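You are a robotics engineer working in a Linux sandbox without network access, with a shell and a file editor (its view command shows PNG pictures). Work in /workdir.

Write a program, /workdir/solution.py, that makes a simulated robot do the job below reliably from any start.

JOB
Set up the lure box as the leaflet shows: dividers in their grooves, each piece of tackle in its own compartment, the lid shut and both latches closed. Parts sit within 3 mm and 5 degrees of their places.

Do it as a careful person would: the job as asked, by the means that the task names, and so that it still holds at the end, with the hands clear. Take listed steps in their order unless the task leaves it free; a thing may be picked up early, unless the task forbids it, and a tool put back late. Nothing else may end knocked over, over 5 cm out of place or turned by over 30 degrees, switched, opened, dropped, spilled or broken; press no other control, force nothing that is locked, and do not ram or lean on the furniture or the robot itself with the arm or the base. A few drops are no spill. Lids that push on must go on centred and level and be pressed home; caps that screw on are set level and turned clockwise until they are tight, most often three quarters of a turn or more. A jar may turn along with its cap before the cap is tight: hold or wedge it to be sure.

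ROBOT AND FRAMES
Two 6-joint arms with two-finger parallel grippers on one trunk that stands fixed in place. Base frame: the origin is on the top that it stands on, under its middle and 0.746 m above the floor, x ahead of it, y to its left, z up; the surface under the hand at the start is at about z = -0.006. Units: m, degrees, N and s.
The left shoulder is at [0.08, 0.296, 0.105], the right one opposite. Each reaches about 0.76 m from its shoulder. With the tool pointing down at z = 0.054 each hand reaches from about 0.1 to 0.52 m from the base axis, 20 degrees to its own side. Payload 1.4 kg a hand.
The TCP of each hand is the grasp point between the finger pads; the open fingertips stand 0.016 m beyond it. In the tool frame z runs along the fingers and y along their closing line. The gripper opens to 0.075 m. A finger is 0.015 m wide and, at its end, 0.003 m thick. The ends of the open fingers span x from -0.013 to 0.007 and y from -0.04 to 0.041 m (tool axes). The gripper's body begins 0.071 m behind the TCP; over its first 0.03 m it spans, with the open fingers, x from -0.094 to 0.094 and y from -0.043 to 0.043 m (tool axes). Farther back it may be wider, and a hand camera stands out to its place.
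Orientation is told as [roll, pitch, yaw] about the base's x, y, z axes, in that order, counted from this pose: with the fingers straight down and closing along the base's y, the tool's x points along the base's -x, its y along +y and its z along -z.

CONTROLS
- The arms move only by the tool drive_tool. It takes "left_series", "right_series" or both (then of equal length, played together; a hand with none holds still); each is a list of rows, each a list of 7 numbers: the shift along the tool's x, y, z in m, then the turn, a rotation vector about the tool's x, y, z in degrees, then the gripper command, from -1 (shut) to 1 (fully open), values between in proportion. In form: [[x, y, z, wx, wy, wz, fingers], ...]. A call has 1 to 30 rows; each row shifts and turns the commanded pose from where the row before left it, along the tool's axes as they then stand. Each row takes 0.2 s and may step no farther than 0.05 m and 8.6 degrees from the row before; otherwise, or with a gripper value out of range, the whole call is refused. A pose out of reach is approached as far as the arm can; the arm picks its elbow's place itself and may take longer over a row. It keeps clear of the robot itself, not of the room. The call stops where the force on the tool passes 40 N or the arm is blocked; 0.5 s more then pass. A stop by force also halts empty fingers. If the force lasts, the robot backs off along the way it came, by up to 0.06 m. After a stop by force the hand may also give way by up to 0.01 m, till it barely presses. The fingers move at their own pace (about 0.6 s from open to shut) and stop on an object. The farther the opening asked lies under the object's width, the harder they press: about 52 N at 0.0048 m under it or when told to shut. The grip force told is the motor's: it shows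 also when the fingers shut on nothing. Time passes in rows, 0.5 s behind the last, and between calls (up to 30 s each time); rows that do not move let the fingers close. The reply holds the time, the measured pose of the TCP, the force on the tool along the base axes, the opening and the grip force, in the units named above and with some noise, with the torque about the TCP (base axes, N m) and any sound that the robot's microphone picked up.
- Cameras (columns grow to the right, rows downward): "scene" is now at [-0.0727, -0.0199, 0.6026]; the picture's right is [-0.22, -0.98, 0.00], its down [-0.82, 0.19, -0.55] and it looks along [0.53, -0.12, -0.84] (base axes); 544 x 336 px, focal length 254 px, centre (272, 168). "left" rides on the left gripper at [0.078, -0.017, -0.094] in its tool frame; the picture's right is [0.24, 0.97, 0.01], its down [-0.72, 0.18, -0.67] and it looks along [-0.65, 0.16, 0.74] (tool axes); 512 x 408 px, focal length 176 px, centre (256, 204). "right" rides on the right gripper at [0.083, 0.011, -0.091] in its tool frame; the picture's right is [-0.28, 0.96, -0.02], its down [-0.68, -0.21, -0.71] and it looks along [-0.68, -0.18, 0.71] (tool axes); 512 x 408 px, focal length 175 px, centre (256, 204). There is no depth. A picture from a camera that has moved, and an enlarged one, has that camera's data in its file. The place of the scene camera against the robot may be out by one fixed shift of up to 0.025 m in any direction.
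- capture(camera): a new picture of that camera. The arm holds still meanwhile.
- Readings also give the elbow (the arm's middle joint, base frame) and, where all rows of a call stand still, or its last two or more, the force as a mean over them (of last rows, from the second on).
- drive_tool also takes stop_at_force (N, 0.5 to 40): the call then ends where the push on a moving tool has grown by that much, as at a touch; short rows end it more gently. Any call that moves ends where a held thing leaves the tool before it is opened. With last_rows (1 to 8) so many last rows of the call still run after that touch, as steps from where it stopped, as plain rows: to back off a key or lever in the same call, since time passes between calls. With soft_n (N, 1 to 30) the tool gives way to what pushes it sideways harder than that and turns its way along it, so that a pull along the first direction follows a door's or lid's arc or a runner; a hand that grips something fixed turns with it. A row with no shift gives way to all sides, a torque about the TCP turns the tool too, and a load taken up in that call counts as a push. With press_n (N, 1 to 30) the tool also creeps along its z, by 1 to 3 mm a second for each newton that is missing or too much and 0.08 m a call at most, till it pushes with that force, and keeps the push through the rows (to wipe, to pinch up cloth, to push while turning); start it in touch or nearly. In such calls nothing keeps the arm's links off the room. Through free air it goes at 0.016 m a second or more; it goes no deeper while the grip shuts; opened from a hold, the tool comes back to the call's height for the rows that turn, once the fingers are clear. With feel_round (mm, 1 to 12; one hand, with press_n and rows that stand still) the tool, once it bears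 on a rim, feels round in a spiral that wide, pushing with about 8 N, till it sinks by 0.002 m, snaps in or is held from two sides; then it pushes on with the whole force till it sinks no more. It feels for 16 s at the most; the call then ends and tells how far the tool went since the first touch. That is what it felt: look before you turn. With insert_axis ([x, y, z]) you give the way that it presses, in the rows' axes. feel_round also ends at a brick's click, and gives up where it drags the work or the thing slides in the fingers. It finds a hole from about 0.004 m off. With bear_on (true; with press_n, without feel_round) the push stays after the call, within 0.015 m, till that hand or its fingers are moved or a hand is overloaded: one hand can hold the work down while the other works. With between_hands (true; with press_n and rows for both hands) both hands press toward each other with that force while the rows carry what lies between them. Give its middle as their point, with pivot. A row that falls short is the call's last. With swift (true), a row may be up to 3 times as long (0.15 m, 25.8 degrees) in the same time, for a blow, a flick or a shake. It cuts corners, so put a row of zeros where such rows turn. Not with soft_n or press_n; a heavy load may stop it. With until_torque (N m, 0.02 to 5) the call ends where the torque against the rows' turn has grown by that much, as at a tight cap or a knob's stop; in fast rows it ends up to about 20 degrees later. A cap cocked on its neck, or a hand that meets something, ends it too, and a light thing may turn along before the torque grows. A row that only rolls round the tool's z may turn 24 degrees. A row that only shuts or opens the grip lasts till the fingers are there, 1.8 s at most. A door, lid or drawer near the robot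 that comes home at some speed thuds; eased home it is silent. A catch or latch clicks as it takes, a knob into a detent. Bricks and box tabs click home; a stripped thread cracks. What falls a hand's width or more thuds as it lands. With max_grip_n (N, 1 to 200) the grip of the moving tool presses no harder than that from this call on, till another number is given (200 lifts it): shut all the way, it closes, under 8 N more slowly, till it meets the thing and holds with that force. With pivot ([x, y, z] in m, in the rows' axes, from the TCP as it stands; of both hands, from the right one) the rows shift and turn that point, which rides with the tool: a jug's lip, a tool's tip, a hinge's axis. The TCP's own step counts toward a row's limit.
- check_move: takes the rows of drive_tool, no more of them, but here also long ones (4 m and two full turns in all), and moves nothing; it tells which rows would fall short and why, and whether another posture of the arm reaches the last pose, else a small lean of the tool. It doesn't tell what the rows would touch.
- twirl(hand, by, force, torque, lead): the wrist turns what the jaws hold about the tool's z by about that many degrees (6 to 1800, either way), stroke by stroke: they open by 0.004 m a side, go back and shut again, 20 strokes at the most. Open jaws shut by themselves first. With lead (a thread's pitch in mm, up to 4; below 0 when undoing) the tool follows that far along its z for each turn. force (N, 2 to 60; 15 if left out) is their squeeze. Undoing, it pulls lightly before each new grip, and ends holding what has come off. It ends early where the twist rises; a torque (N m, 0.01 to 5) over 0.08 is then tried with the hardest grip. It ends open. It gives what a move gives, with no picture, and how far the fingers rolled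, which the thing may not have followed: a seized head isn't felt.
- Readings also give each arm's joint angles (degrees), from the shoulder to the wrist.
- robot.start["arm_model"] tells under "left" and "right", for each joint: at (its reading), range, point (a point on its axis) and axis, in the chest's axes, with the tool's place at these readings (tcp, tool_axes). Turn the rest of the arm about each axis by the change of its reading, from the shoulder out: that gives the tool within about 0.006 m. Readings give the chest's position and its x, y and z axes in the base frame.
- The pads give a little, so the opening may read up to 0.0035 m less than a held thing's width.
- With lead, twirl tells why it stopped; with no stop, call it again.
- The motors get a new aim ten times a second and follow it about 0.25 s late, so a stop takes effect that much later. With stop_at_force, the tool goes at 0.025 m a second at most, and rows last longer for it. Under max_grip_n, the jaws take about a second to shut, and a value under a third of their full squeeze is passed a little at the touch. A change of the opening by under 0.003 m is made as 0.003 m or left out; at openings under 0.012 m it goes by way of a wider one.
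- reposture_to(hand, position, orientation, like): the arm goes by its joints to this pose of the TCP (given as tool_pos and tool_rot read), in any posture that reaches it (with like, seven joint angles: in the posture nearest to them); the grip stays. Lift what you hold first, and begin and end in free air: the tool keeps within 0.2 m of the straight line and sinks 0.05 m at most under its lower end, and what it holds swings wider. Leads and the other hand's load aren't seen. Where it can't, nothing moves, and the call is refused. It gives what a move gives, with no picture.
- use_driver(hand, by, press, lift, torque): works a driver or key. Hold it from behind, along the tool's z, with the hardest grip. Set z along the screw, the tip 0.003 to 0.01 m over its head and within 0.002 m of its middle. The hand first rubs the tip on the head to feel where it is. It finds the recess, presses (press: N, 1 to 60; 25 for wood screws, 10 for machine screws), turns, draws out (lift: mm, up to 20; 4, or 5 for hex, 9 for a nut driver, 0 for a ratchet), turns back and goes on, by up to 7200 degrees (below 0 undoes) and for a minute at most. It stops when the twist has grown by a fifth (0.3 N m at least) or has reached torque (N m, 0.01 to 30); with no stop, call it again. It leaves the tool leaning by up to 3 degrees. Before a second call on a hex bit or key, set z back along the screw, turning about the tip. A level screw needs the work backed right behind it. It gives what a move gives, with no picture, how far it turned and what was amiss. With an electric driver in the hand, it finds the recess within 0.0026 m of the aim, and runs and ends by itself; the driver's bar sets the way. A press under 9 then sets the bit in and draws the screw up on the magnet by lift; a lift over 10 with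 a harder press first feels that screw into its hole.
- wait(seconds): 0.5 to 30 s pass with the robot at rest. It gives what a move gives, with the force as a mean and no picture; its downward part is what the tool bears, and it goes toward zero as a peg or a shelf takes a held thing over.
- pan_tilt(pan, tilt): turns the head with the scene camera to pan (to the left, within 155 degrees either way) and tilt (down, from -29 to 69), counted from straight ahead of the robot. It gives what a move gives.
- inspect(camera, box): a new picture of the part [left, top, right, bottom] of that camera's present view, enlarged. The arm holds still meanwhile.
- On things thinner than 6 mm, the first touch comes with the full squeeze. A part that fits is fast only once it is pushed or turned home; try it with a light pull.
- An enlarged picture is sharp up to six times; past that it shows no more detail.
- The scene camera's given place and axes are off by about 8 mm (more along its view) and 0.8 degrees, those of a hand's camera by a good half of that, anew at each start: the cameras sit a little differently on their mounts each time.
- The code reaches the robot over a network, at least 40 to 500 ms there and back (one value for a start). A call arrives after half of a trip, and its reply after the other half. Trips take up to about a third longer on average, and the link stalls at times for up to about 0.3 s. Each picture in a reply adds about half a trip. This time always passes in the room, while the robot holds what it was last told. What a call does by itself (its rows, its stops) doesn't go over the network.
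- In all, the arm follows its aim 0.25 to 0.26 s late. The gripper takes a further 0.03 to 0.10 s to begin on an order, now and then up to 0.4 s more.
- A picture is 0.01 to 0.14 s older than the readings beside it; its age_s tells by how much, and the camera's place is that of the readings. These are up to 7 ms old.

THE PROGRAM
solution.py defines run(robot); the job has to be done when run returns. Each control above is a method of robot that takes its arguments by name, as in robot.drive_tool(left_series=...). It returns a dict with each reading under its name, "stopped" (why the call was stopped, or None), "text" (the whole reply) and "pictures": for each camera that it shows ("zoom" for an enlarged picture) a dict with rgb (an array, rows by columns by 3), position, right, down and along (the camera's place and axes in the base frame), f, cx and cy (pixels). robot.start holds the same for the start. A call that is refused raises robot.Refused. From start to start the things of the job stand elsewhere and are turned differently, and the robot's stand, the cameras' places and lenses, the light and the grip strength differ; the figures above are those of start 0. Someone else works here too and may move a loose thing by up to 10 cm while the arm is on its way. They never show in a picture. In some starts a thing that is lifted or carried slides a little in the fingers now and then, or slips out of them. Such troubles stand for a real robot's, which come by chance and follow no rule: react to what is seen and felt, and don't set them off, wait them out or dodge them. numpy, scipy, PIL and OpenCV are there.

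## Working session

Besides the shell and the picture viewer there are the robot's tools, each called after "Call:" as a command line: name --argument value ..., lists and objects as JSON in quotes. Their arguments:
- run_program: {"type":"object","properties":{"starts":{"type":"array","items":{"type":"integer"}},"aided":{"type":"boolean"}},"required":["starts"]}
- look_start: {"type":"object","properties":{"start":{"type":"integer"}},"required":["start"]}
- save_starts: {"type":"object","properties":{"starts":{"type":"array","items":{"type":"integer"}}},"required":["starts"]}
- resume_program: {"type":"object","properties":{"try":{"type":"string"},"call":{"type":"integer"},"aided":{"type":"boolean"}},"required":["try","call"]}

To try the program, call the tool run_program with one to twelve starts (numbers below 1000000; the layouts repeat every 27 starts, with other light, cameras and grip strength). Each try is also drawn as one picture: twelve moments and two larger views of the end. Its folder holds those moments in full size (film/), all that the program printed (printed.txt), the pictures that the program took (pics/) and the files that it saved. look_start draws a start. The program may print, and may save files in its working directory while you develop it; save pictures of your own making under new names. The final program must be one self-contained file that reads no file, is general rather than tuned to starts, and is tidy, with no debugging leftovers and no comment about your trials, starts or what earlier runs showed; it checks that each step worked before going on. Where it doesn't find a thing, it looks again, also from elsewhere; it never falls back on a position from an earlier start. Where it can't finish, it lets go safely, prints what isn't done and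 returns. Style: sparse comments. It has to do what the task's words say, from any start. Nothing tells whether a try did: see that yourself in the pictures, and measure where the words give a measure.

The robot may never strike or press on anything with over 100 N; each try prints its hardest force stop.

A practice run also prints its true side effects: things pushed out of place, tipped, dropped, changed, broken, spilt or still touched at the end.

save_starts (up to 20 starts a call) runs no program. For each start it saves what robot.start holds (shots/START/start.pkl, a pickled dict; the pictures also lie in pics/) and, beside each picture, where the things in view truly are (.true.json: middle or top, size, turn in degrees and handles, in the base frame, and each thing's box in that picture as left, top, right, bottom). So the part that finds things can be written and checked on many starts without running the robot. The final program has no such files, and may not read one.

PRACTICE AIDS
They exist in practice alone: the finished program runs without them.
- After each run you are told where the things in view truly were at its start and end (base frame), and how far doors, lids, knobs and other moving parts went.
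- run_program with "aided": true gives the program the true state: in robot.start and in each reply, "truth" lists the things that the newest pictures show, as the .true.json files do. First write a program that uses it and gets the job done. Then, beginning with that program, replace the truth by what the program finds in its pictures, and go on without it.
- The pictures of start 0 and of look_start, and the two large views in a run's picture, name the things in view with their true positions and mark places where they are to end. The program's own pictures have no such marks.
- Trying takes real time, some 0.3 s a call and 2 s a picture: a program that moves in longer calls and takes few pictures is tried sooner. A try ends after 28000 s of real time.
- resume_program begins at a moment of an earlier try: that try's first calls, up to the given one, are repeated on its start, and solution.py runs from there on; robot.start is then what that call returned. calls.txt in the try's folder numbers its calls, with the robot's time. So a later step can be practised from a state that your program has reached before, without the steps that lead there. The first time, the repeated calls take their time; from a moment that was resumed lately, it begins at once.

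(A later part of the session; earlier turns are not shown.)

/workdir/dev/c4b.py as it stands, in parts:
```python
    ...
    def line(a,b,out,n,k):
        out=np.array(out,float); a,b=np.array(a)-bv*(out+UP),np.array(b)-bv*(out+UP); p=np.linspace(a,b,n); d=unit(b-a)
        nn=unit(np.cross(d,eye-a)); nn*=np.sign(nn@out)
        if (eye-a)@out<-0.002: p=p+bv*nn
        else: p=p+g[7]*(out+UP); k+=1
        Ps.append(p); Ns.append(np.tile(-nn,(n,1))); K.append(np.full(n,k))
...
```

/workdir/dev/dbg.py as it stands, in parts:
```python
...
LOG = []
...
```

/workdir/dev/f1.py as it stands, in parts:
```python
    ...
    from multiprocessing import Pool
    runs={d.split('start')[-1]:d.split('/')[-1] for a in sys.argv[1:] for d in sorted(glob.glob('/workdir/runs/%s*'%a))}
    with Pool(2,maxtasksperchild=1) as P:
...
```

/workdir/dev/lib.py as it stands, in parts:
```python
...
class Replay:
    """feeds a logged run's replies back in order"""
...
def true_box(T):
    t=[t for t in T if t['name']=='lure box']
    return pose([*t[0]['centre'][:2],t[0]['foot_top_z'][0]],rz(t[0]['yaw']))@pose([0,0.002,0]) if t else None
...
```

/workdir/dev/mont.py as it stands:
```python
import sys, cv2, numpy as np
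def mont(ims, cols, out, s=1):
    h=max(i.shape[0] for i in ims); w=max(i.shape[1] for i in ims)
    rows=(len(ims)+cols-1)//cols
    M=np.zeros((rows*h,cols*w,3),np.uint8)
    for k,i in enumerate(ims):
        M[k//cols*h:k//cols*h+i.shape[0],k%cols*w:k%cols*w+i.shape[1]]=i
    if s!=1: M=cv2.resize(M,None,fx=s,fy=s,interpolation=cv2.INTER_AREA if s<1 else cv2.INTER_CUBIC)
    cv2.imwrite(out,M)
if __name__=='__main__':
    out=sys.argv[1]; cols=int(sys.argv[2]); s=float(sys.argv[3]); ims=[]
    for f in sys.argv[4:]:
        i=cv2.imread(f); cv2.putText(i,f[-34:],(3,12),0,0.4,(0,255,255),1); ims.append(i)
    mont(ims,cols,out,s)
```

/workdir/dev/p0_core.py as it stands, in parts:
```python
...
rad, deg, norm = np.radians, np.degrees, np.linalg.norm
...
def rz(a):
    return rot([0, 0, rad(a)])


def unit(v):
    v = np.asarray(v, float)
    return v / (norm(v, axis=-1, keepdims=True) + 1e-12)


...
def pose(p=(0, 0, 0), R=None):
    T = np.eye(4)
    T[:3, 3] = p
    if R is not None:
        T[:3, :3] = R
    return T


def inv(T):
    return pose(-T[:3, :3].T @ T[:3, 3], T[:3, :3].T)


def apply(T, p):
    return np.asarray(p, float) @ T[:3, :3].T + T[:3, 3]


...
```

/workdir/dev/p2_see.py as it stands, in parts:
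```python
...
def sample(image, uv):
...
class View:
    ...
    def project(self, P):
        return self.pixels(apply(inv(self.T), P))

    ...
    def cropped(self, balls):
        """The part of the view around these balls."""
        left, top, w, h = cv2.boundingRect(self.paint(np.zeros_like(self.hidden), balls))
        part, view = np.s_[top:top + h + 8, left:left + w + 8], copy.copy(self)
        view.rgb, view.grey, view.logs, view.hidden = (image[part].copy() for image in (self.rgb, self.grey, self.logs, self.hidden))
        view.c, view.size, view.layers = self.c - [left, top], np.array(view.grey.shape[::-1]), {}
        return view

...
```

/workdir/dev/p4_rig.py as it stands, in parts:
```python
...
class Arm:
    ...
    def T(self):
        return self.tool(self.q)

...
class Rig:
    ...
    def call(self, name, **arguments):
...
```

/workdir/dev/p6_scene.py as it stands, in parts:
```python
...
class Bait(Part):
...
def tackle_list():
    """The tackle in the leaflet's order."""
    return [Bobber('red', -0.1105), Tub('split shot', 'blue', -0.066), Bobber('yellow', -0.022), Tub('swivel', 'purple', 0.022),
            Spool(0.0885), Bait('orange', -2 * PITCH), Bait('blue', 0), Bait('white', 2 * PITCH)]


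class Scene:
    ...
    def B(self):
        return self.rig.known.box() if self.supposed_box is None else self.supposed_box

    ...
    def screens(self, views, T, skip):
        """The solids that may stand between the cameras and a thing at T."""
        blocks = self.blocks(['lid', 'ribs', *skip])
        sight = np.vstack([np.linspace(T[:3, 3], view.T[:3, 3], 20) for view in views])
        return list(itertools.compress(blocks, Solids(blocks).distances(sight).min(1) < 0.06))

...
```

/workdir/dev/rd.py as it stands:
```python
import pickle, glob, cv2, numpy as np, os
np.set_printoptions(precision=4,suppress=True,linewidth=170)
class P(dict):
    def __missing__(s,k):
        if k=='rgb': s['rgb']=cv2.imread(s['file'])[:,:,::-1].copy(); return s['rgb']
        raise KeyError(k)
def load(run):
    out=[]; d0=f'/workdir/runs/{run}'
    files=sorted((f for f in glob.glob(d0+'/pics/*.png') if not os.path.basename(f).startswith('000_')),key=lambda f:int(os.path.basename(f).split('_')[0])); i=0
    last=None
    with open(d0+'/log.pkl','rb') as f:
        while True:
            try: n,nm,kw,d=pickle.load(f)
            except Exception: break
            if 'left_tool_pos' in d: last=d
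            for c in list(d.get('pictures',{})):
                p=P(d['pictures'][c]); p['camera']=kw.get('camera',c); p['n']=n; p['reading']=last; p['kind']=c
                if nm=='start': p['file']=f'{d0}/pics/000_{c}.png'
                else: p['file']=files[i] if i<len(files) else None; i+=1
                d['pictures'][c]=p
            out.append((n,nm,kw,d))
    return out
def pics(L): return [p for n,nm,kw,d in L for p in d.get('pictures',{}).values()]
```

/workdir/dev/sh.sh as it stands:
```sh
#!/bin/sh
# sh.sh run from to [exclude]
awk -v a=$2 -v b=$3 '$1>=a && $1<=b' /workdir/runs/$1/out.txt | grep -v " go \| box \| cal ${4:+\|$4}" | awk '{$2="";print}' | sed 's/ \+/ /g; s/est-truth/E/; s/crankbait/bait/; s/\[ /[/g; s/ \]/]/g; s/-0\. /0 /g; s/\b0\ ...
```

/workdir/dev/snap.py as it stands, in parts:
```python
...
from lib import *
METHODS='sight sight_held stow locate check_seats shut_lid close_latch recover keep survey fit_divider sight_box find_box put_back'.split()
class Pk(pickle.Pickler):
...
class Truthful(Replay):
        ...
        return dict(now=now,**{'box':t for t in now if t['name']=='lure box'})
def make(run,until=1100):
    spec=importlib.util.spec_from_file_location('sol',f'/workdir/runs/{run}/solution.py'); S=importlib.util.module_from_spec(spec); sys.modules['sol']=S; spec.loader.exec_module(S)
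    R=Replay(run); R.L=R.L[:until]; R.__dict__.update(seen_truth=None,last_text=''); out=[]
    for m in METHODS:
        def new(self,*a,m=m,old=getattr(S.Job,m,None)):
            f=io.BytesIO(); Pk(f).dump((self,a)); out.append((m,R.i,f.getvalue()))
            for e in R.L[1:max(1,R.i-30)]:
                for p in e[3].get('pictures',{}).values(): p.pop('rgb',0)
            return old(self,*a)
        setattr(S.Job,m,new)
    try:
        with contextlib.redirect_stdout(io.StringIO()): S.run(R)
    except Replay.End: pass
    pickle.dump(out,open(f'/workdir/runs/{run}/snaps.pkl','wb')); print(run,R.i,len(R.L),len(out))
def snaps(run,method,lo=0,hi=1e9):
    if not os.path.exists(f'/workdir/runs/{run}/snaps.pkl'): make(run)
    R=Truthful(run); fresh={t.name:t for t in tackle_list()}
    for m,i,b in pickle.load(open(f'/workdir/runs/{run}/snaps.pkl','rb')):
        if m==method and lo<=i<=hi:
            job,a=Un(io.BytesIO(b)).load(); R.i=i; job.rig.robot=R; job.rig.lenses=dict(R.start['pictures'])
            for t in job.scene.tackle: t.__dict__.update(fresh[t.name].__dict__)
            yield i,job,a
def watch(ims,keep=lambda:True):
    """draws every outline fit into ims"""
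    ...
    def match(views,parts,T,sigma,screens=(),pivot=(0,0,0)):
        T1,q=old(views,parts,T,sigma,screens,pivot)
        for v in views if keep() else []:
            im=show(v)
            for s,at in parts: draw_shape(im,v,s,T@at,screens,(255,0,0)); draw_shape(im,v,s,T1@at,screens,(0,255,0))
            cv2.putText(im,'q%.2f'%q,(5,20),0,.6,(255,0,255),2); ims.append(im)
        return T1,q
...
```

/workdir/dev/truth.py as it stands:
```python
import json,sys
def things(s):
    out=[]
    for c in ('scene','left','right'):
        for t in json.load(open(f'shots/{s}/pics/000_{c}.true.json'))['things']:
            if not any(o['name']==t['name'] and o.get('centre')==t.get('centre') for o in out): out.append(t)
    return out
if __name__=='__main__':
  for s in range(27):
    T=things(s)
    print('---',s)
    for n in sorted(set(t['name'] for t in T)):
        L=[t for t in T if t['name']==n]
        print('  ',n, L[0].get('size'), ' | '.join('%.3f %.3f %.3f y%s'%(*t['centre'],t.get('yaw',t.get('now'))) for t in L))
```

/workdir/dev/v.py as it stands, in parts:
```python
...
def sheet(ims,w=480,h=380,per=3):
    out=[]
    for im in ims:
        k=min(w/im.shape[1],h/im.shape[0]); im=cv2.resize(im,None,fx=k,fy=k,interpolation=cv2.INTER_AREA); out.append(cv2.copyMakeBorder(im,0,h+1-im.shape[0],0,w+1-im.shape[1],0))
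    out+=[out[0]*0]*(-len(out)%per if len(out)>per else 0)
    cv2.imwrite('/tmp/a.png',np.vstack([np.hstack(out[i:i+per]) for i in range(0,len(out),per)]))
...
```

```bash
cd /workdir/dev; cat rp.py v.py; cat p5_find.py p5_match.py
```

```text
"""replay a run with its own solution.py; draw outline fits made at the given call numbers"""
import sys,os,importlib.util,io,contextlib
from lib import Replay,show,mont,cv2,np,draw_shape
def replay(run,hook,until):
    spec=importlib.util.spec_from_file_location('sol',f'/workdir/runs/{run}/solution.py'); S=importlib.util.module_from_spec(spec); spec.loader.exec_module(S)
    R=Replay(run); R.L=R.L[:until+2]; R.__dict__.update(seen_truth=None,last_text=''); hook(S,R)
    try:
        with contextlib.redirect_stdout(io.StringIO()): S.run(R)
    except Replay.End: pass
    return S,R,S.JOB[0]
if __name__=='__main__':
    calls=[int(a) for a in sys.argv[2:]]; ims=[]
    def hook(S,R):
        old=S.match
        def match(views,parts,T,sigma,screens=(),pivot=(0,0,0)):
            T1,q=old(views,parts,T,sigma,screens,pivot)
            if R.L[R.i][0] in calls:
                for v in views:
                    im=show(v)
                    for s,at in parts: draw_shape(im,v,s,T@at,screens,(255,0,0)); draw_shape(im,v,s,T1@at,screens,(0,255,0))
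                    cv2.putText(im,'%d q%.2f'%(R.L[R.i][0],q),(5,20),0,.6,(255,0,255),2); k=min(480/im.shape[1],380/im.shape[0]); im=cv2.resize(im,None,fx=k,fy=k,interpolation=cv2.INTER_AREA)
                    ims.append(cv2.copyMakeBorder(im,0,381-im.shape[0],0,481-im.shape[1],0))
            return T1,q
        S.match=match
    replay(sys.argv[1],hook,max(calls))
    ims=ims[:9]; ims+=[ims[0]*0]*(-len(ims)%3 if len(ims)>3 else 0)
    cv2.imwrite('/tmp/a.png',np.vstack([np.hstack(ims[i:i+3]) for i in range(0,len(ims),3)]))
"""v.py run call... : the pictures of these calls"""
import sys
from rd import *
def sheet(ims,w=480,h=380,per=3):
    out=[]
    for im in ims:
        k=min(w/im.shape[1],h/im.shape[0]); im=cv2.resize(im,None,fx=k,fy=k,interpolation=cv2.INTER_AREA); out.append(cv2.copyMakeBorder(im,0,h+1-im.shape[0],0,w+1-im.shape[1],0))
    out+=[out[0]*0]*(-len(out)%per if len(out)>per else 0)
    cv2.imwrite('/tmp/a.png',np.vstack([np.hstack(out[i:i+per]) for i in range(0,len(out),per)]))
if __name__=='__main__':
    ims=[]
    for a in sys.argv[1:]:
        if '_' in a: P={p['n']:p for p in pics(load(a))}; continue
        im=cv2.imread(P[int(a)]['file']); im=(255*(im/255)**.75).astype('u1'); cv2.putText(im,a,(5,20),0,.6,(255,0,255),2); ims.append(im)
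    sheet(ims)

# ---------------------------------------------------------------- colours

HUES = {'red': (2, 16), 'orange': (24, 19), 'yellow': (50, 12), 'blue': (217, 19), 'purple': (269, 23), 'pink': (332, 22)}


def ramp(x, a, b):
    return np.clip((x - a) / (b - a), 0, 1)


def table_colour(view):
    """The colour of the table top: that of the lighter, plain and pale parts of the picture."""
    rgb, grey = view.rgb[::3, ::3], cv2.blur(view.grey, (3, 3))[::3, ::3]
    uv = np.dstack(np.meshgrid(np.arange(0, view.size[0], 3), np.arange(0, view.size[1], 3)))
    plain = ndimage.maximum_filter(grey, 3) < 1.12 * ndimage.minimum_filter(grey, 3) + 3
    good = plain & (view.hidden[::3, ::3] == 0) & (rgb.min(2) > 0.6 * rgb.max(2)) & (view.rays(uv)[..., 2] < -0.4)
    good = good if good.sum() > 30 else np.ones_like(good)
    return np.median(rgb[good & (grey >= 0.65 * np.percentile(grey[good], 90))], axis=0) + 1


def layer(view, name):
    """How much each pixel has the named colour or look, mostly from 0 to 1. The table counts as white."""
    if name not in view.layers:
        view.layers[name] = np.float32(new_layer(view, name))
    return view.layers[name]


def new_layer(view, name):
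    if name == 'hsv':
        return cv2.cvtColor(np.float32((cv2.GaussianBlur(view.rgb, (0, 0), 0.7) + 3) / view.white), cv2.COLOR_RGB2HSV)
    hue, saturation, light = cv2.split(layer(view, 'hsv'))

    def near(middle, width):
        return ramp(np.abs(wrap(hue - middle)), 1.4 * width, 0.7 * width)

    if name in HUES:
        return near(*HUES[name]) * ramp(saturation, *((0.15, 0.4) if 180 < HUES[name][0] < 300 else (0.28, 0.55))) * ramp(light, 0.12, 0.3)
    if name == 'green':
        return near(155, 35) * ramp(saturation, 0.07, 0.14) * ramp(saturation, 0.55, 0.4) * ramp(light, 0.95, 0.7)
    if name == 'dusky':
        return near(150, 45) * ramp(saturation, 0.015, 0.04) * ramp(saturation, 0.55, 0.4) * ramp(light, 0.85, 0.7)
    if name == 'olive':
        return near(80, 28) * ramp(saturation, 0.2, 0.35)
    if name == 'wood':
        return near(30, 18) * ramp(saturation, 0.1, 0.2) * ramp(saturation, 0.65, 0.52)
    if name == 'pale':
        return ramp(saturation, 0.25, 0.16) * ramp(light, 0.35, 0.5)
    if name == 'light':
        return np.log(np.clip(light, 0.2, 2))
    if name == 'busy':
        rough = cv2.morphologyEx(cv2.GaussianBlur(layer(view, 'light'), (0, 0), view.f / 600), cv2.MORPH_GRADIENT,
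                                 np.ones((int(view.f / 120) * 2 + 1,) * 2))
        return ramp(rough, 0.12, 0.25)
    if name == 'plain':
        return layer(view, 'pale') * (1 - layer(view, 'busy'))
    if name == 'slats':
        return layer(view, 'busy') * np.maximum(layer(view, 'pale'), layer(view, 'wood'))
    if name == 'ridge':
        ridge = layer(view, 'light') - cv2.GaussianBlur(layer(view, 'light'), (0, 0), view.f / 250)
        return np.tanh(8 * ridge) - layer(view, 'wood')
    raise KeyError(name)


# ---------------------------------------------------------------- searching with marks

def lattice(xs, ys, zs):
    return np.stack(np.meshgrid(xs, ys, zs, indexing='ij'), -1).reshape(-1, 3).astype(float)


def ring(radius, z, n=12):
    a = np.arange(n) * 2 * np.pi / n
    return np.c_[radius * np.cos(a), radius * np.sin(a), np.full(n, z)]


def gather(views, name, P, unseen=0.0):
    """A layer's mean value at points of the scene over the views that show them."""
    total, count = np.zeros(P.shape[:-1]), np.zeros(P.shape[:-1])
    for view in views:
        uv = np.clip(view.project(P), -9, 9999)
        seen = view.shows(uv)
        total += sample(layer(view, name), uv) * seen
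        count += seen
    return np.where(count > 0, total / np.maximum(count, 1), unseen)


def seeds(views, name, z, allowed, most=500):
    """Points at the height z where the views have this look."""
    P = np.vstack([view.on_level(np.argwhere((layer(view, name) > 0.5) & (view.hidden == 0))[:, ::-1], z) for view in views])
    P = P[allowed(P)]
    for cell in (0.003, 0.006, 0.012, 0.024, 0.048):
        P = P[np.unique(np.round(P[:, :2] / cell) @ [1, 1e4], return_index=True)[1]]
        if len(P) <= most:
            break
    return P


def spot(views, score, starts, z, turns, size, anchor=(0, 0), spread=0.01):
    """The pose on the table z that scores best, and its score.

    score(read) rates many poses at once; read(layer, points, unseen) gives the layer at points of the thing.
    The search begins with the thing's anchor at each of the starts, in so many turns.
    """
    rng = np.random.default_rng(0)

    def placed(X, points):
        c, s = np.cos(X[:, 2:]), np.sin(X[:, 2:])
        x, y = points[:, 0] - anchor[0], points[:, 1] - anchor[1]
        return np.dstack([X[:, :1] + c * x - s * y, X[:, 1:2] + s * x + c * y, 0 * c + z + points[:, 2]])

    def rate(X):
        return score(lambda name, points, unseen=0.0: gather(views, name, placed(X, points), unseen))

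    if not len(starts):
        return None, -1.0
    X = np.repeat(np.asarray(starts, float), turns, axis=0)
    X[:, 2] = (np.arange(len(X)) + np.repeat(rng.random(len(starts)), turns)) * 2 * np.pi / turns * (turns > 1)
    step = np.array([spread, spread, min(np.pi / turns, 2 * spread / size) * (turns > 1)])
    for keep in (60, 40, 25, 15, 10, 6, 4, 3, 1):
        values = np.concatenate([rate(part) for part in np.array_split(X, len(X) // 1000 + 1)])
        best = X[np.argsort(-values)[:keep]]
        X = np.vstack([best, best[np.arange(360) % len(best)] + rng.normal(size=(360, 3)) * step])
        step *= 0.68
    return pose(placed(best, np.zeros((1, 3)))[0, 0], rz(deg(best[0, 2]))), values.max()


def box_score(look):
    """A dark green oblong with two orange latches at its front."""
    def score(read):
        inside = lattice(np.linspace(-0.128, 0.128, 7), np.linspace(-0.078, 0.078, 5), [0.003, 0.043])
        outside = np.vstack([lattice([-0.16, 0.16], [-0.06, 0, 0.06], [0.02]), lattice([-0.12, -0.04, 0.04, 0.12], [-0.11, 0.11], [0.02])])
        latches = lattice([-0.085, -0.065, 0.065, 0.085], [-0.098, -0.11], [0.028])
        return read(look, inside, 0.35).mean(1) - 0.6 * read(look, outside, 0.1).mean(1) + 0.4 * read('orange', latches, 0.3).mean(1)
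    return score


def wall_score(read):
    along = np.linspace(-0.8, 0.8, 40)
    return (read('olive', lattice(along, [0.012, 0.05], [0])) * read('pale', lattice(along, [-0.012, -0.05], [0]))).mean(1)


LEAFLET = pose(R=rx(-31.3))
LEAFLET_SIZE = (0.218, 0.302)
LEAFLET_PANELS = np.array([[-106, 51, 50, 29, 100], [103, 49, 52, 33, 100], [-160, 207, 22, 14, 100], [48, 210, 50, 24, 55],
                           [-56, 141, 43, 25, 45], [49, 141, 43, 25, 40], [-160, 118, 22, 13, 50], [-57, 207, 22, 13, 50],
                           [152, 208, 22, 13, 50], [-65, 287, 142, 9, 50]]) / 1000


def leaflet_score(read):
    """The likeness to a white card with the leaflet's dark panels."""
    P = lattice(np.linspace(-0.228, 0.228, 24), [0], np.linspace(0.007, 0.311, 17))
    x, z, wide, high, dark = LEAFLET_PANELS.T
    shade = ((abs(P[:, :1] - x) < wide) & (abs(P[:, 2:] - z) < high)) @ dark + 0.04 * (abs(P[:, ::2]) > LEAFLET_SIZE).any(1)
    light = read('light', apply(LEAFLET, P), np.nan)
    seen = np.isfinite(light)
    count = seen.sum(1, keepdims=True) + 1e-6
    light = (np.nan_to_num(light) - np.nansum(light, 1, keepdims=True) / count) * seen
    return -unit(light) @ unit(shade - shade.mean())


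RACK = np.array([0.1, 0.03, 0.018])
SLOTS = (np.arange(6) - 2.5) * 0.034
DIVIDER = np.array([0.0015, 0.0395, 0.039])
SLOT_FLOOR = 0.006


def rack_score(read):
    """A patch of pale slats and wood on the plain table."""
    inside = lattice(np.linspace(-0.09, 0.09, 10), [-0.03, -0.01, 0.01, 0.03], [0.015, 0.04])
    outside = np.vstack([lattice([-0.15, 0.15], [-0.03, 0, 0.03], [0.02]), lattice(SLOTS, [-0.075, 0.075], [0.02])])
    return (read('slats', inside, 0.3).mean(1) + 0.6 * read('plain', outside, 0.6).mean(1) +
            np.minimum(read('wood', inside).mean(1), 0.15) - 0.6)


def slots_score(read):
    """The light top edges of six dividers."""
    top = SLOT_FLOOR + DIVIDER[2]
    edges = read('ridge', lattice(SLOTS, np.linspace(-0.034, 0.034, 7), [top - 0.001]))
    beyond = read('ridge', lattice(SLOTS, [-0.046, 0.046], [top - 0.001]))
    ends, past = (read('wood', lattice([-x, x], [-0.02, 0, 0.02], [RACK[2]]), 0.3) for x in (0.094, 0.125))
    return edges.mean(1) - 0.3 * beyond.mean(1) + 0.5 * (ends - past).mean(1) + rack_score(read)


def round_score(colour, radius, z):
    def score(read):
        inside = np.vstack([ring(0.8 * radius, z), ring(0.4 * radius, z, 5)])
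        around_it = ring(1.5 * radius + 0.004, z, 16)
        return (read(colour, inside, 0.3).mean(1) - 3 * read(colour, around_it).mean(1) -
                0.4 * (1 - read('pale', ring(radius + 0.028, 0.01), 0.8).mean(1)))
    return score


def bait_score(colour):
    def score(read):
        flanks = np.vstack([lattice([-0.02, -0.007, 0.007, 0.02], [-0.02, 0.02], [0.009]), lattice([-0.041, 0.041], [0], [0.009])])
        bare = 0.4 * (1 - read('pale', flanks * [1.4, 1.7, 1], 0.8).mean(1))
        if colour != 'white':
            body = np.vstack([lattice(np.linspace(-0.028, 0.028, 9), [0], [0.01]), lattice([-0.012, 0, 0.012], [-0.006, 0.006], [0.01])])
            return read(colour, body, 0.3).mean(1) - 1.5 * read(colour, flanks).mean(1) - bare
        head = read('red', lattice([-0.026, -0.021], [-0.004, 0, 0.004], [0.01]), 0.2).mean(1)
        along = np.linspace(-0.011, 0.021, 5)
        body, sides = lattice(along, [-0.002, 0.002], [0.012]), lattice(along, [-0.013, 0.013], [0.006])
        relief = np.clip(read('light', body) - read('light', sides), -0.3, 0.3).mean(1)
        return head * (0.3 + 0.4 * read('pale', body, 0.5).mean(1) + 1.5 * relief) - 2 * read('red', np.vstack([flanks, sides])).mean(1) - bare
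    return score


# ---------------------------------------------------------------- matching outlines

class Shape:
    """Points along the edges of a convex solid. Its tint names a layer that is stronger inside than around it."""

    def __init__(self, points, tint=None):
        self.points, self.tint, hull, rows = points, tint, ConvexHull(points), []
        for i, k in np.argwhere(hull.neighbors > np.arange(len(hull.neighbors))[:, None]):
            faces = hull.equations[[i, hull.neighbors[i, k]], :3]
            a, b = points[np.delete(hull.simplices[i], k)]
            if faces[0] @ faces[1] < 0.9999:
                n = max(1, int((75 if len(points) < 20 else 35) * np.sqrt(norm(b - a))))
                rows += [[a + (b - a) * (j + 0.5) / n, unit(b - a), *faces] for j in range(n)]
        self.edges = np.array(rows)

    def seen(self, view, T, screens):
        """The edge points that the view shows, and what each asks of the edge field."""
        P, along, one, other = self.edges.transpose(1, 0, 2)
        sight = unit(apply(inv(T), view.T[:3, 3]) - P)
        facing = (sight * one).sum(1) > 0, (sight * other).sum(1) > 0
        rim = facing[0] != facing[1]
        keep = rim | (facing[0] & ((one * other).sum(1) < 0.92))
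        W = apply(T, P[keep])
        keep[keep] = view.shows(np.clip(view.project(W), -9, 9999), 2) & ~behind(W + 0.003 * unit(view.T[:3, 3] - W), view.T[:3, 3], screens)
        out = np.cross(along, sight)[keep]
        out *= np.sign((out * (one + other)[keep]).sum(1))[:, None]
        x, y = unit((out @ T[:3, :3].T @ view.T[:3, :3])[:, :2]).T
        share = rim[keep] * (0.6 if self.tint else 0.0)
        weight = norm(out, axis=1) * np.where(rim[keep], 1, 0.6)
        return P[keep], np.c_[(1 - share) * (x * x - y * y), (1 - share) * 2 * x * y, -share * x, -share * y] * weight[:, None], weight.sum()


def edge_field(view, tint, blur):
    """For each pixel, the direction of the edges near it (as a doubled angle) and the slope of a layer."""
    def slope(image):
        return [cv2.Sobel(image, -1, 1 - k, k) / 8 for k in (0, 1)]

    if (tint, blur) not in view.layers:
        if blur:
            field = cv2.GaussianBlur(edge_field(view, tint, 0), (0, 0), blur) * np.float32(np.hypot(1, blur / 1.3))
        else:
            x, y = slope(view.logs)
            power = (x * x + y * y).mean(2)
            total = power + 6 * np.median(power) + 0.006 ** 2 + 0.25 * cv2.dilate(power, np.ones((5, 5)))
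            u, v = slope(layer(view, tint or 'light'))
            steep = cv2.dilate(np.hypot(u, v), np.ones((5, 5))) + 0.04
            field = np.dstack([1.25 * (x * x - y * y).mean(2) / total, 2.5 * (x * y).mean(2) / total, u / steep, v / steep])
        view.layers[tint, blur] = field
    return view.layers[tint, blur]


def match(views, parts, T, sigma, screens=(), pivot=(0, 0, 0)):
    """Fits the outlines of parts, each (shape, pose in the thing), for a thing that is near T.

    sigma is the doubt about T: shifts along and turns about its own axes at the pivot.
    Returns the pose and how well the edges agree (up to 1).
    """
    rng, sigma, P0 = np.random.default_rng(0), np.asarray(sigma, float), pose(pivot)
    mean, cov = np.zeros(6), np.eye(6) * 1.7
    span = np.vstack([corners(block(T @ at, s.points.min(0), s.points.max(0))) for s, at in parts])
    views = [view.cropped(np.c_[span, np.full(len(span), 0.012 + 3 * sigma[:3].max())]) for view in views]
    for count in [320] + [160] * 21 + [1]:
        X = mean + rng.normal(size=(count, 6)) @ np.linalg.cholesky(cov).T * (np.arange(count) > 0)[:, None]
        poses = np.tile(np.eye(4), (count, 1, 1))
        poses[:, :3, 3], poses[:, :3, :3] = (X * sigma)[:, :3], Rotation.from_rotvec((X * sigma)[:, 3:]).as_matrix()
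        poses = T @ P0 @ poses @ inv(P0)
        hiding = list(screens) + [block(poses[0] @ at, s.points.min(0), s.points.max(0)) for s, at in parts if len(s.points) < 20]
        value, quality = -(X * X).sum(1) / 2, []
        for view in views:
            M, got, most = np.float32(inv(view.T) @ poses), 0.0, 1e-6
            for shape, at in parts:
                P, wanted, weight = shape.seen(view, poses[0] @ at, hiding if len(parts) > 1 else screens)
                if len(P):
                    uv = view.pixels(np.float32(apply(at, P)) @ M[:, :3, :3].transpose(0, 2, 1) + M[:, None, :3, 3])
                    blur = 2 ** int(np.clip(np.log2(0.5 * np.median(norm(uv.std(0), axis=1)) + 1e-6), 0, 4))
                    got, most = got + (sample(edge_field(view, shape.tint, blur), uv) * wanted).sum((1, 2)), most + weight
            value = value + 40 * got / max(most, 40)
            quality += [got[0] / most] if most > 15 else []
        best = X[np.argsort(-value)[:20]]
        cov = 0.35 * cov + 0.6 * (best - mean).T @ (best - mean) / len(best)
        mean = np.average(best, axis=0, weights=1 / np.arange(3, 3 + len(best)))
    return poses[0], np.mean(quality or [0.0])
```

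```bash
cd /workdir/dev; sed -i 's/def make(run,until=1100)/def make(run,until=1500)/' snap.py; cat > w.py <<'E'
"""w.py run method call... [run method call...]: present code from the snapshots just before these calls, fits drawn"""
from snap import *
from v import sheet
ims=[]; watch(ims); lib.LOG[:]=[print]
for a in sys.argv[1:]:
    if '_start' in a: run=a
    elif not a.isdigit(): method=a
    else:
        i,job,args=list(snaps(run,method,int(a)-6,int(a)-1))[-1]; job.rig.robot.i=i; n=len(ims)
        try: getattr(job,method)(*args)
        except (Trouble,Replay.End) as e: print('->',repr(e))
        for im in ims[n:]: cv2.putText(im,a,(5,45),0,.6,(255,0,255),2)
sheet(ims[:12],400,320,4)
E
time OMP_NUM_THREADS=1 python3 snap.py 034_start216 034_start218 034_start220 034_start222 034_start223 034_start225; OMP_NUM_THREADS=1 python3 w.py 034_start216 sight 518 522 594
```

```text
034_start218 322 323 100
034_start220 726 727 207
034_start216 1500 1500 410
034_start222 780 781 215
034_start223 884 885 208
034_start225 1455 1456 210
sight 0.044 False
found orange crankbait [0.128 0.014 0.001] 176.934 0.975 0.217
sight 0.305 False
found orange crankbait [0.118 0.023 0.001] -4.877 0.915 0.371
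sight 0.292 False
found blue crankbait [0.086 0.084 0.002] -145.042 0.737 0.242
real	4m45.409s
user	7m41.565s
sys	0m2.483s
```

View /tmp/a.png

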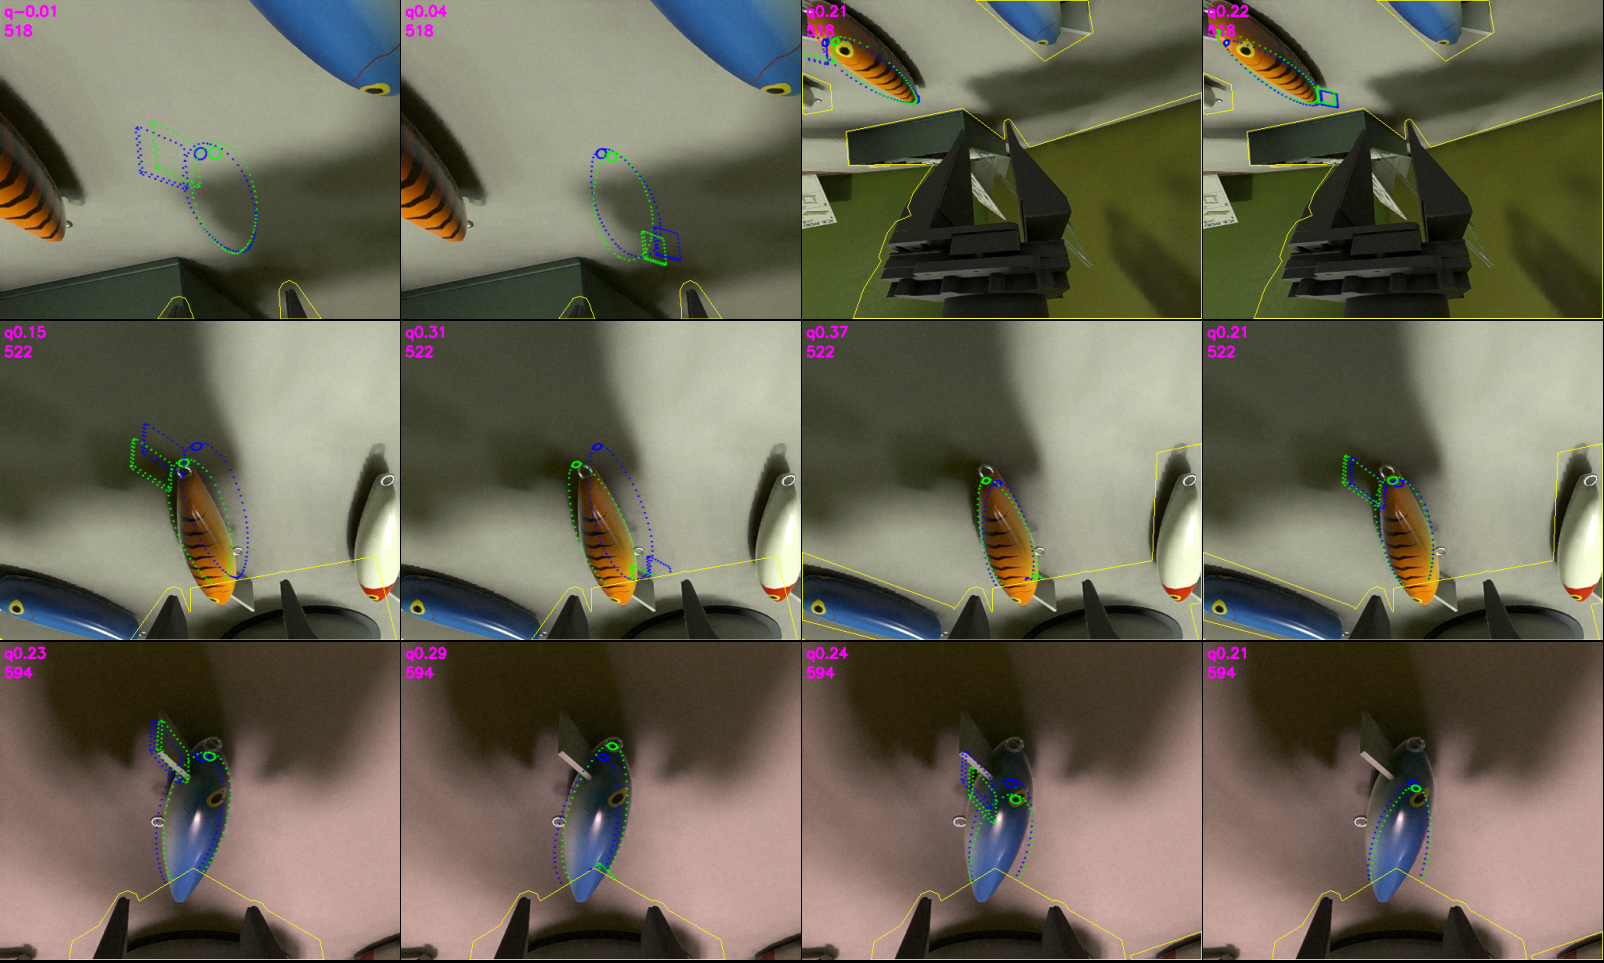

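```bash
cd /workdir/dev; ./sh.sh 034_start223 600 700 | head -24; echo; ./sh.sh 034_start222 470 560 | grep -v "down\|hover" | head -30; OMP_NUM_THREADS=1 python3 w.py 034_start223 sight 636 034_start222 480 034_start220 430 > /dev/null
```

```text
623 sight 0.212 False
634 found white bait [0.346 0.181 -0.003] 162.183 0.844 0.457
636 TROUBLE the white bait is not where it was
636 plan white bait 8.975 14.000 -inf
642 found white bait [0.34 0.183 -0.003] 162.734 0.767 0.407
642 stopover 11.985 [0.12 -0.08 -0.003]
645 sight 0.260 False
656 found white bait [0.345 0.181 -0.003] 162.186 0.838 0.429
658 TROUBLE the white bait is not where it was
658 plan white bait 9.076 14.000 -inf
664 found white bait [0.34 0.182 -0.003] 163.986 0.767 0.376
664 stopover 12.074 [0.12 -0.08 -0.003]
667 sight 0.234 False
678 found white bait [0.346 0.181 -0.003] 162.358 0.847 0.415
680 TROUBLE the white bait is not where it was
680 plan white bait 8.993 14.000 -inf
686 found white bait [0.339 0.183 -0.003] 162.574 0.764 0.400
686 stopover 12.001 [0.12 -0.08 -0.003]
689 sight 0.241 False
700 found white bait [0.345 0.181 -0.003] 162.648 0.813 0.437

478 found blue bait [0.113 0.076 -0.] -49.260 0.888 0.497
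480 TROUBLE the blue bait is not where it was
480 plan blue bait 14.000 14.000 16.800
485 found white bait [0.168 0.169 -0.] 107.004 0.634 0.190
486 sight 0.346 False
498 found blue bait [0.113 0.076 -0.] -49.479 0.882 0.490
500 TROUBLE the blue bait is not where it was
500 plan blue bait 14.000 14.000 16.800
505 found white bait [0.167 0.168 -0.] 109.069 0.621 0.176
506 sight 0.357 False
518 found blue bait [0.113 0.076 -0.] -48.961 0.879 0.506
520 TROUBLE the blue bait is not where it was
520 plan blue bait 14.000 14.000 16.800
525 found white bait [0.17 0.169 -0.] 100.902 0.647 0.189
526 sight 0.371 False
538 found blue bait [0.113 0.076 -0.] -48.920 0.880 0.493
540 TROUBLE the blue bait is not where it was
540 plan blue bait 14.000 14.000 16.800
545 found white bait [0.166 0.168 -0.] 111.299 0.555 0.185
546 sight 0.342 False
558 found blue bait [0.113 0.075 -0.] -49.175 0.880 0.520
560 TROUBLE the blue bait is not where it was
560 plan blue bait 14.000 14.000 16.800Traceback (most recent call last):
  File "/workdir/dev/w.py", line 9, in <module>
    i,job,args=list(snaps(run,method,int(a)-6,int(a)-1))[-1]; job.rig.robot.i=i; n=len(ims)
               ~~~~~~~~~~~~~~~~~~~~~~~~~~~~~~~~~~~~~~~~~^^^^
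IndexError: list index out of range
```

View /tmp/a.png

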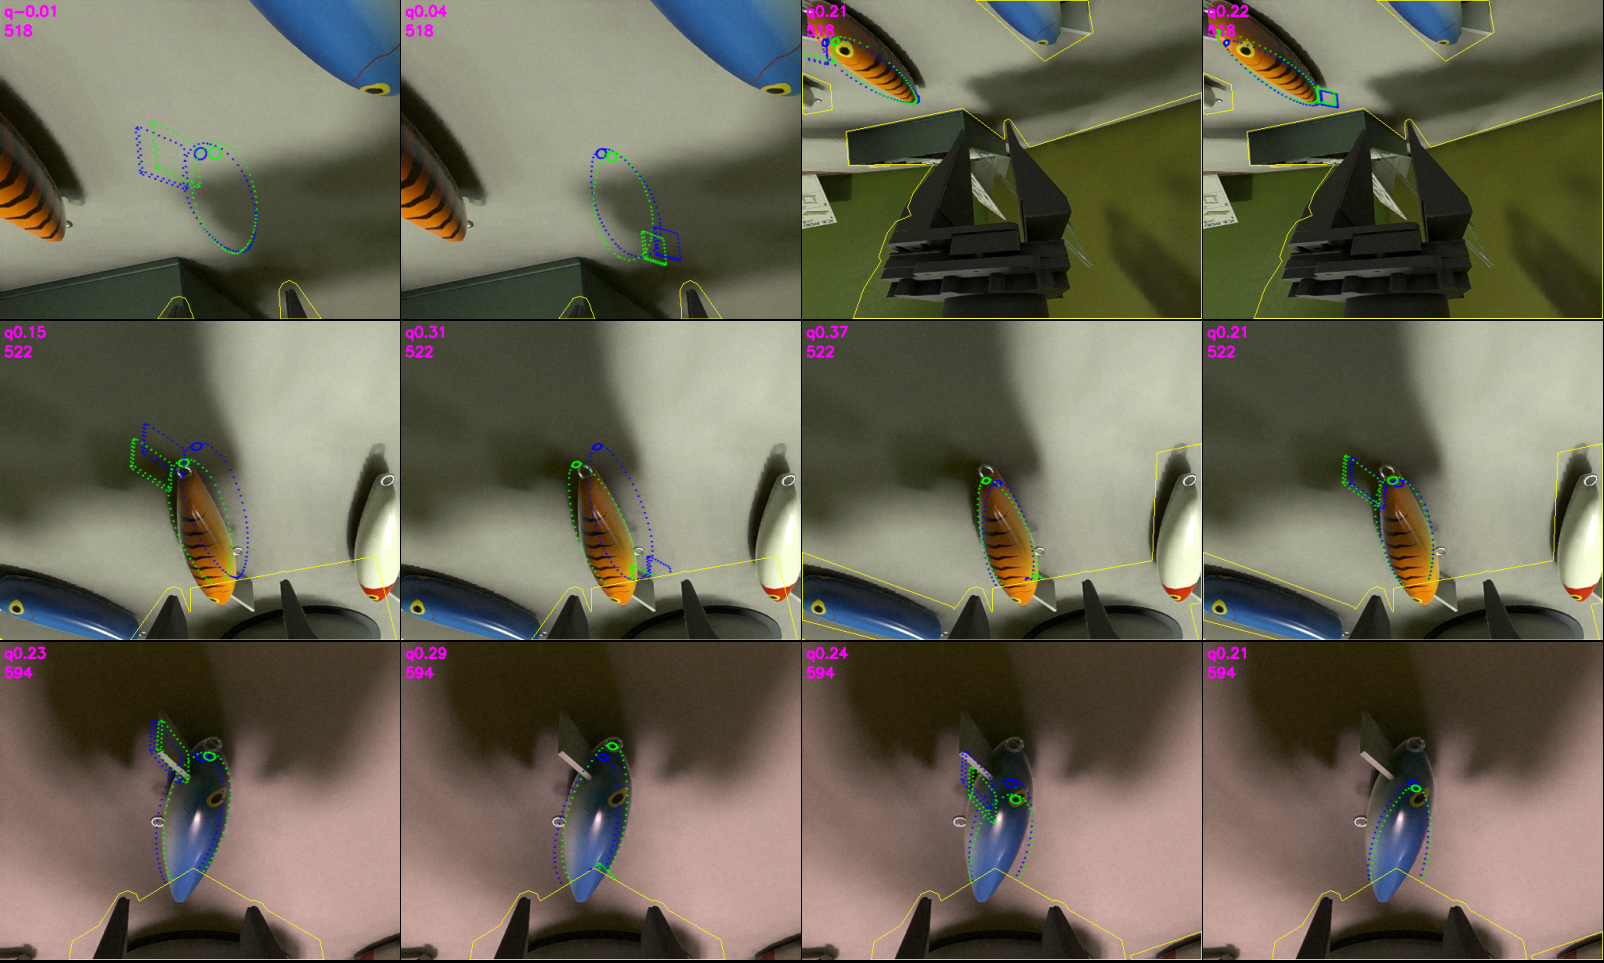

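```bash
cd /workdir/dev; ./sh.sh 034_start220 405 450 | grep -v "down\|hover" | head -14; OMP_NUM_THREADS=1 python3 w.py 034_start223 sight 623 034_start222 486 > /dev/null && python3 v.py 034_start223 622 623 034_start222 485 486 034_start220 426 427 2>&1 | tail -1
```

```text
405 gripped 0.001 54.900 [-0.2, 0.3, 1.3]
412 held 0.484 [-1. -2. -0.1 0 0 0.] E [-1.3 -1.1 1.3]
422 set [0.437 0.281 1.921]
426 seat leader spool 0.378 [1.1 0.3 0 0 0 0.] E [-0.8 -2.1 -0.]
426 == stow the orange bait
426 plan orange bait 14.000 14.000 14.100
429 found blue bait [0.088 -0.023 -0.004] -5.807 0.756 0.339
430 sight 0.445 False
430 found orange bait [0.141 -0.137 -0.004] -5.566 0.881 0.446
430 take orange bait 11.750 right (0, -15, 180) 11.750 moved [0.3 0.1 0 0 0 1.3] E [-1.2 4.5 0.] yaw -0.6
431 BARRED right hand would fall short: row 7 (row 7: the arm would meet the robot's body; short by 0.007 m and 1.0 degrees; no clear posture reaches the last p
431 gripped it would meet the robot inf 32.900 [2.3, 2.3, 2.7]
434 TROUBLE the fingers did not get hold of the orange bait
434 plan orange bait 14.000 14.000 13.812
KeyError: 427
```

```bash
cd /workdir/dev; python3 v.py 034_start223 622 623 034_start222 485 486 034_start220 429 430
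```

```text
(no output)
```

View /tmp/a.png

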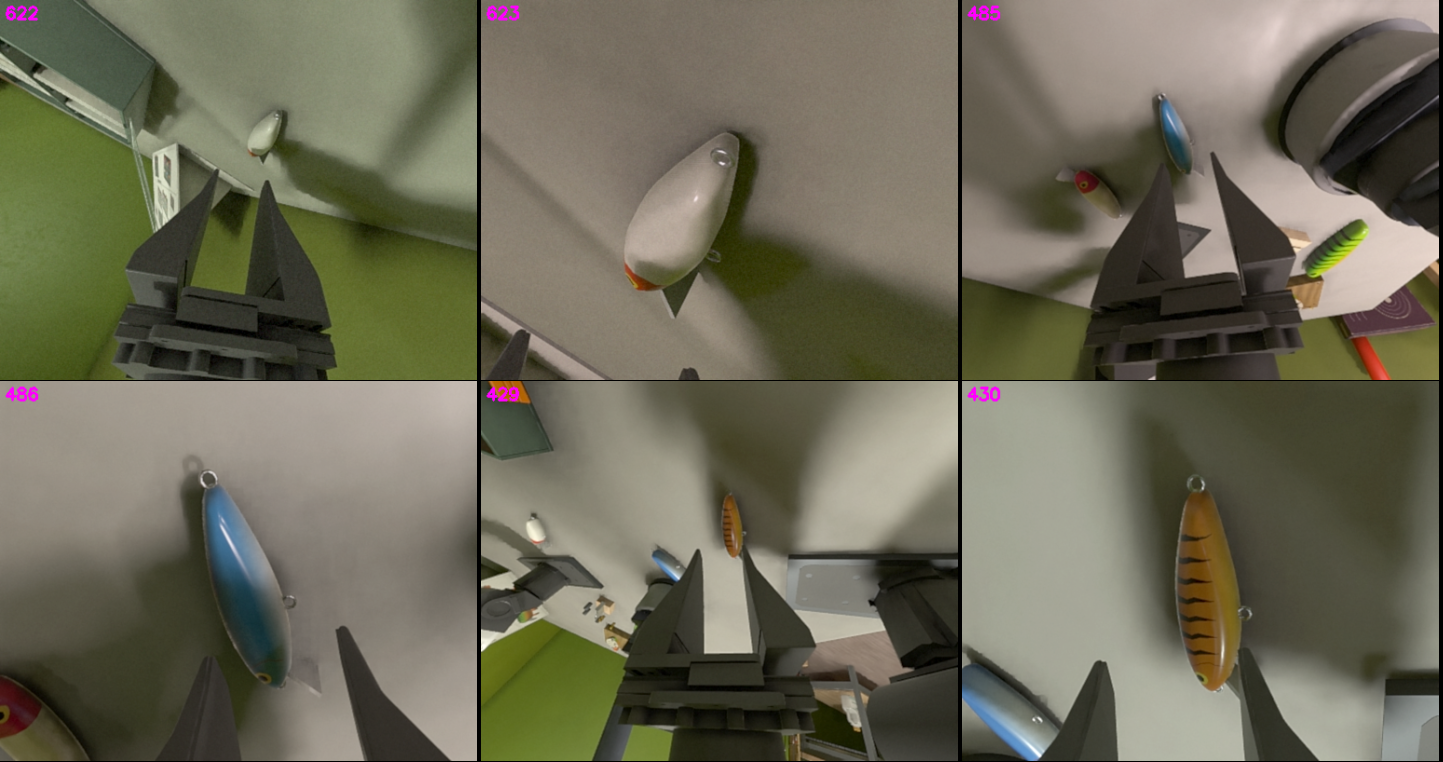

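```bash
cd /workdir/dev; cat p2_see.py | sed -n 1,99p | grep -n "def \|class " ; grep -n "def true_box" -A4 lib.py; grep -n "def cropped" -A14 p2_see.py; cat > b5.py <<'E'
"""collects bait views with the truth -> b5.pkl"""
from snap import *
def one(run):
    out=[]
    for method in('sight','sight_held'):
        seen={}
        for i,job,args in snaps(run,method):
            t=args[0]
            if not isinstance(t,Bait): continue
            kind='held' if method=='sight_held' else 'seat' if t.seat is not None else 'hover'
            seen[t.name,kind]=seen.get((t.name,kind),0)+1
            if seen[t.name,kind]>2: continue
            def outline(thing,views,T,sigma):
                if thing is not t: return T,0.
                TT=job.rig.robot.seen_truth; c=[x for x in TT['now'] if x['name'].endswith('crankbait')]
                if not c: raise Trouble
                box=TT.get('box') or next(x for e in job.rig.robot.L[i::-1] for x in e[3].get('truth') or [] if x['name']=='lure box')
                D=job.scene.B@inv(true_box([box])); x=min(c,key=lambda x:norm(apply(D,x['centre'])-T[:3,3]))
                Tt=D@pose(x['centre'],rz(x['yaw']))@pose([.002,.002,-.009])
                if norm(Tt[:3,3]-T[:3,3])<.025:
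                    vs=[v.cropped(np.array([[*Tt[:3,3],.07]])) for v in views]
                    for v in vs: v.layers={}
                    out.append(dict(run=run,call=i,name=t.name,kind=kind,views=vs,T=T,true=Tt,tilt=x.get('tilt'),screens=job.scene.screens(views,T,[t])))
                raise Trouble
            job.scene.outline=outline; job.scene.refresh=lambda *a,**k:0
            try: getattr(job,method)(*args)
            except (Trouble,Replay.End): pass
            except Exception as e: print(run,i,repr(e)[:80])
    return out
if __name__=='__main__':
    from multiprocessing import Pool
    runs=[d.split('/')[-1] for a in sys.argv[1:] for d in sorted(glob.glob('/workdir/runs/%s*'%a))]
    with Pool(2,maxtasksperchild=1) as P:
        for r,o in zip(runs,P.imap(one,runs)): pickle.dump(o,open('/workdir/runs/%s/baits.pkl'%r,'wb')); print(r,len(o))
E
ls ../runs/*/snaps.pkl | cut -d/ -f3 | tr '\n' ' '; time OMP_NUM_THREADS=1 timeout 575 python3 b5.py 034 029_start114 029_start116 029_start118
```

```text
4:def camera_pose(pic):
9:def sample(image, uv):
18:class View:
21:    def __init__(self, pic, T):
29:    def pixels(self, C):
32:    def project(self, P):
35:    def rays(self, uv):
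39:    def on_level(self, uv, z):
43:    def inside(self, uv, margin=0):
46:    def shows(self, uv, margin=0):
49:    def paint(self, mask, points, grow=0.0):
66:    def hide(self, points, grow=0.0):
69:    def cropped(self, balls):
77:    def without(self, solids):
88:def behind(P, eye, blocks):
62:def true_box(T):
63-    t=[t for t in T if t['name']=='lure box']
64-    return pose([*t[0]['centre'][:2],t[0]['foot_top_z'][0]],rz(t[0]['yaw']))@pose([0,0.002,0]) if t else None
65-def start_view(n,cam='scene'):
66-    rig=Rig(Still(n)); return rig,rig.view(cam,rig.lenses[cam])
69:    def cropped(self, balls):
70-        """The part of the view around these balls."""
71-        left, top, w, h = cv2.boundingRect(self.paint(np.zeros_like(self.hidden), balls))
72-        part, view = np.s_[top:top + h + 8, left:left + w + 8], copy.copy(self)
73-        view.rgb, view.grey, view.logs, view.hidden = (image[part].copy() for image in (self.rgb, self.grey, self.logs, self.hidden))
74-        view.c, view.size, view.layers = self.c - [left, top], np.array(view.grey.shape[::-1]), {}
75-        return view
76-
77-    def without(self, solids):
78-        view = copy.copy(self)
79-        view.hidden = self.hidden.copy()
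80-        for solid in solids:
81-            view.hide(corners(solid))
82-        return view
83-
028_start108 028_start119 029_start110 029_start114 029_start116 029_start118 030_start111 030_start114 031_start111 031_start113 031_start114 031_start121 034_start216 034_start218 034_start220 034_start222 034_start223 034_start225 034_start216 6
034_start218 0
034_start224 849 850 232
034_start219 750 756 200
034_start219 11
034_start220 12
034_start222 13
034_start223 8
034_start224 14
034_start225 8
029_start114 12
029_start116 13
029_start118 11
real	2m27.890s
user	4m2.043s
sys	0m3.645s
```

```bash
cd /workdir/dev; cat > b6.py <<'E'
from snap import *
D=sum((pickle.load(open(f,'rb')) for f in sorted(glob.glob('/workdir/runs/*/baits.pkl'))),[])
K={t.name:t for t in tackle_list()}
if __name__=='__main__':
    rows=[]
    xs,ys=np.arange(-45,40,.2)/1e3,np.arange(20,-20,-.2)/1e3
    X,Y=np.meshgrid(xs,ys); w=np.interp(X,*Bait.profile.T[:2],left=1e-4,right=1e-4); h=np.interp(X,*Bait.profile.T[::2],left=0,right=0)
    P=np.dstack([X,Y,.009+h*np.sqrt(np.clip(1-(Y/w)**2,0,1))])
    for name in('orange crankbait','blue crankbait','white crankbait'):
        ims=[]
        for d in D:
            if d['name']!=name or d['kind']=='held': continue
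            v=d['views'][0]; T,q=match([v],[(s,pose()) for s in K[name].shapes],d['true'],[.002,.002,0,0,0,.02],d['screens'])
            el=unit(apply(inv(T),v.T[:3,3])-[-.02,0,.014])[2]
            im=sample(np.float32(v.rgb),v.project(apply(T,P.reshape(-1,3))).reshape(*X.shape,2))
            im=(255*(im/im.max())**.7).astype('u1')[...,::-1].copy()
            for x in range(-40,40,10): cv2.line(im,((x+45)*5,97),((x+45)*5,103),(0,255,0))
            cv2.putText(im,'%s %.2f'%(d['kind'],el),(3,15),0,.5,(255,0,255)); ims.append((el,im))
        ims.sort(key=lambda a:-a[0]); rows.append(np.vstack([a[1] for a in ims[:4]]))
    cv2.imwrite('/tmp/a.png',np.hstack(rows))
E
python3 b6.py
```

```text
(no output)
```

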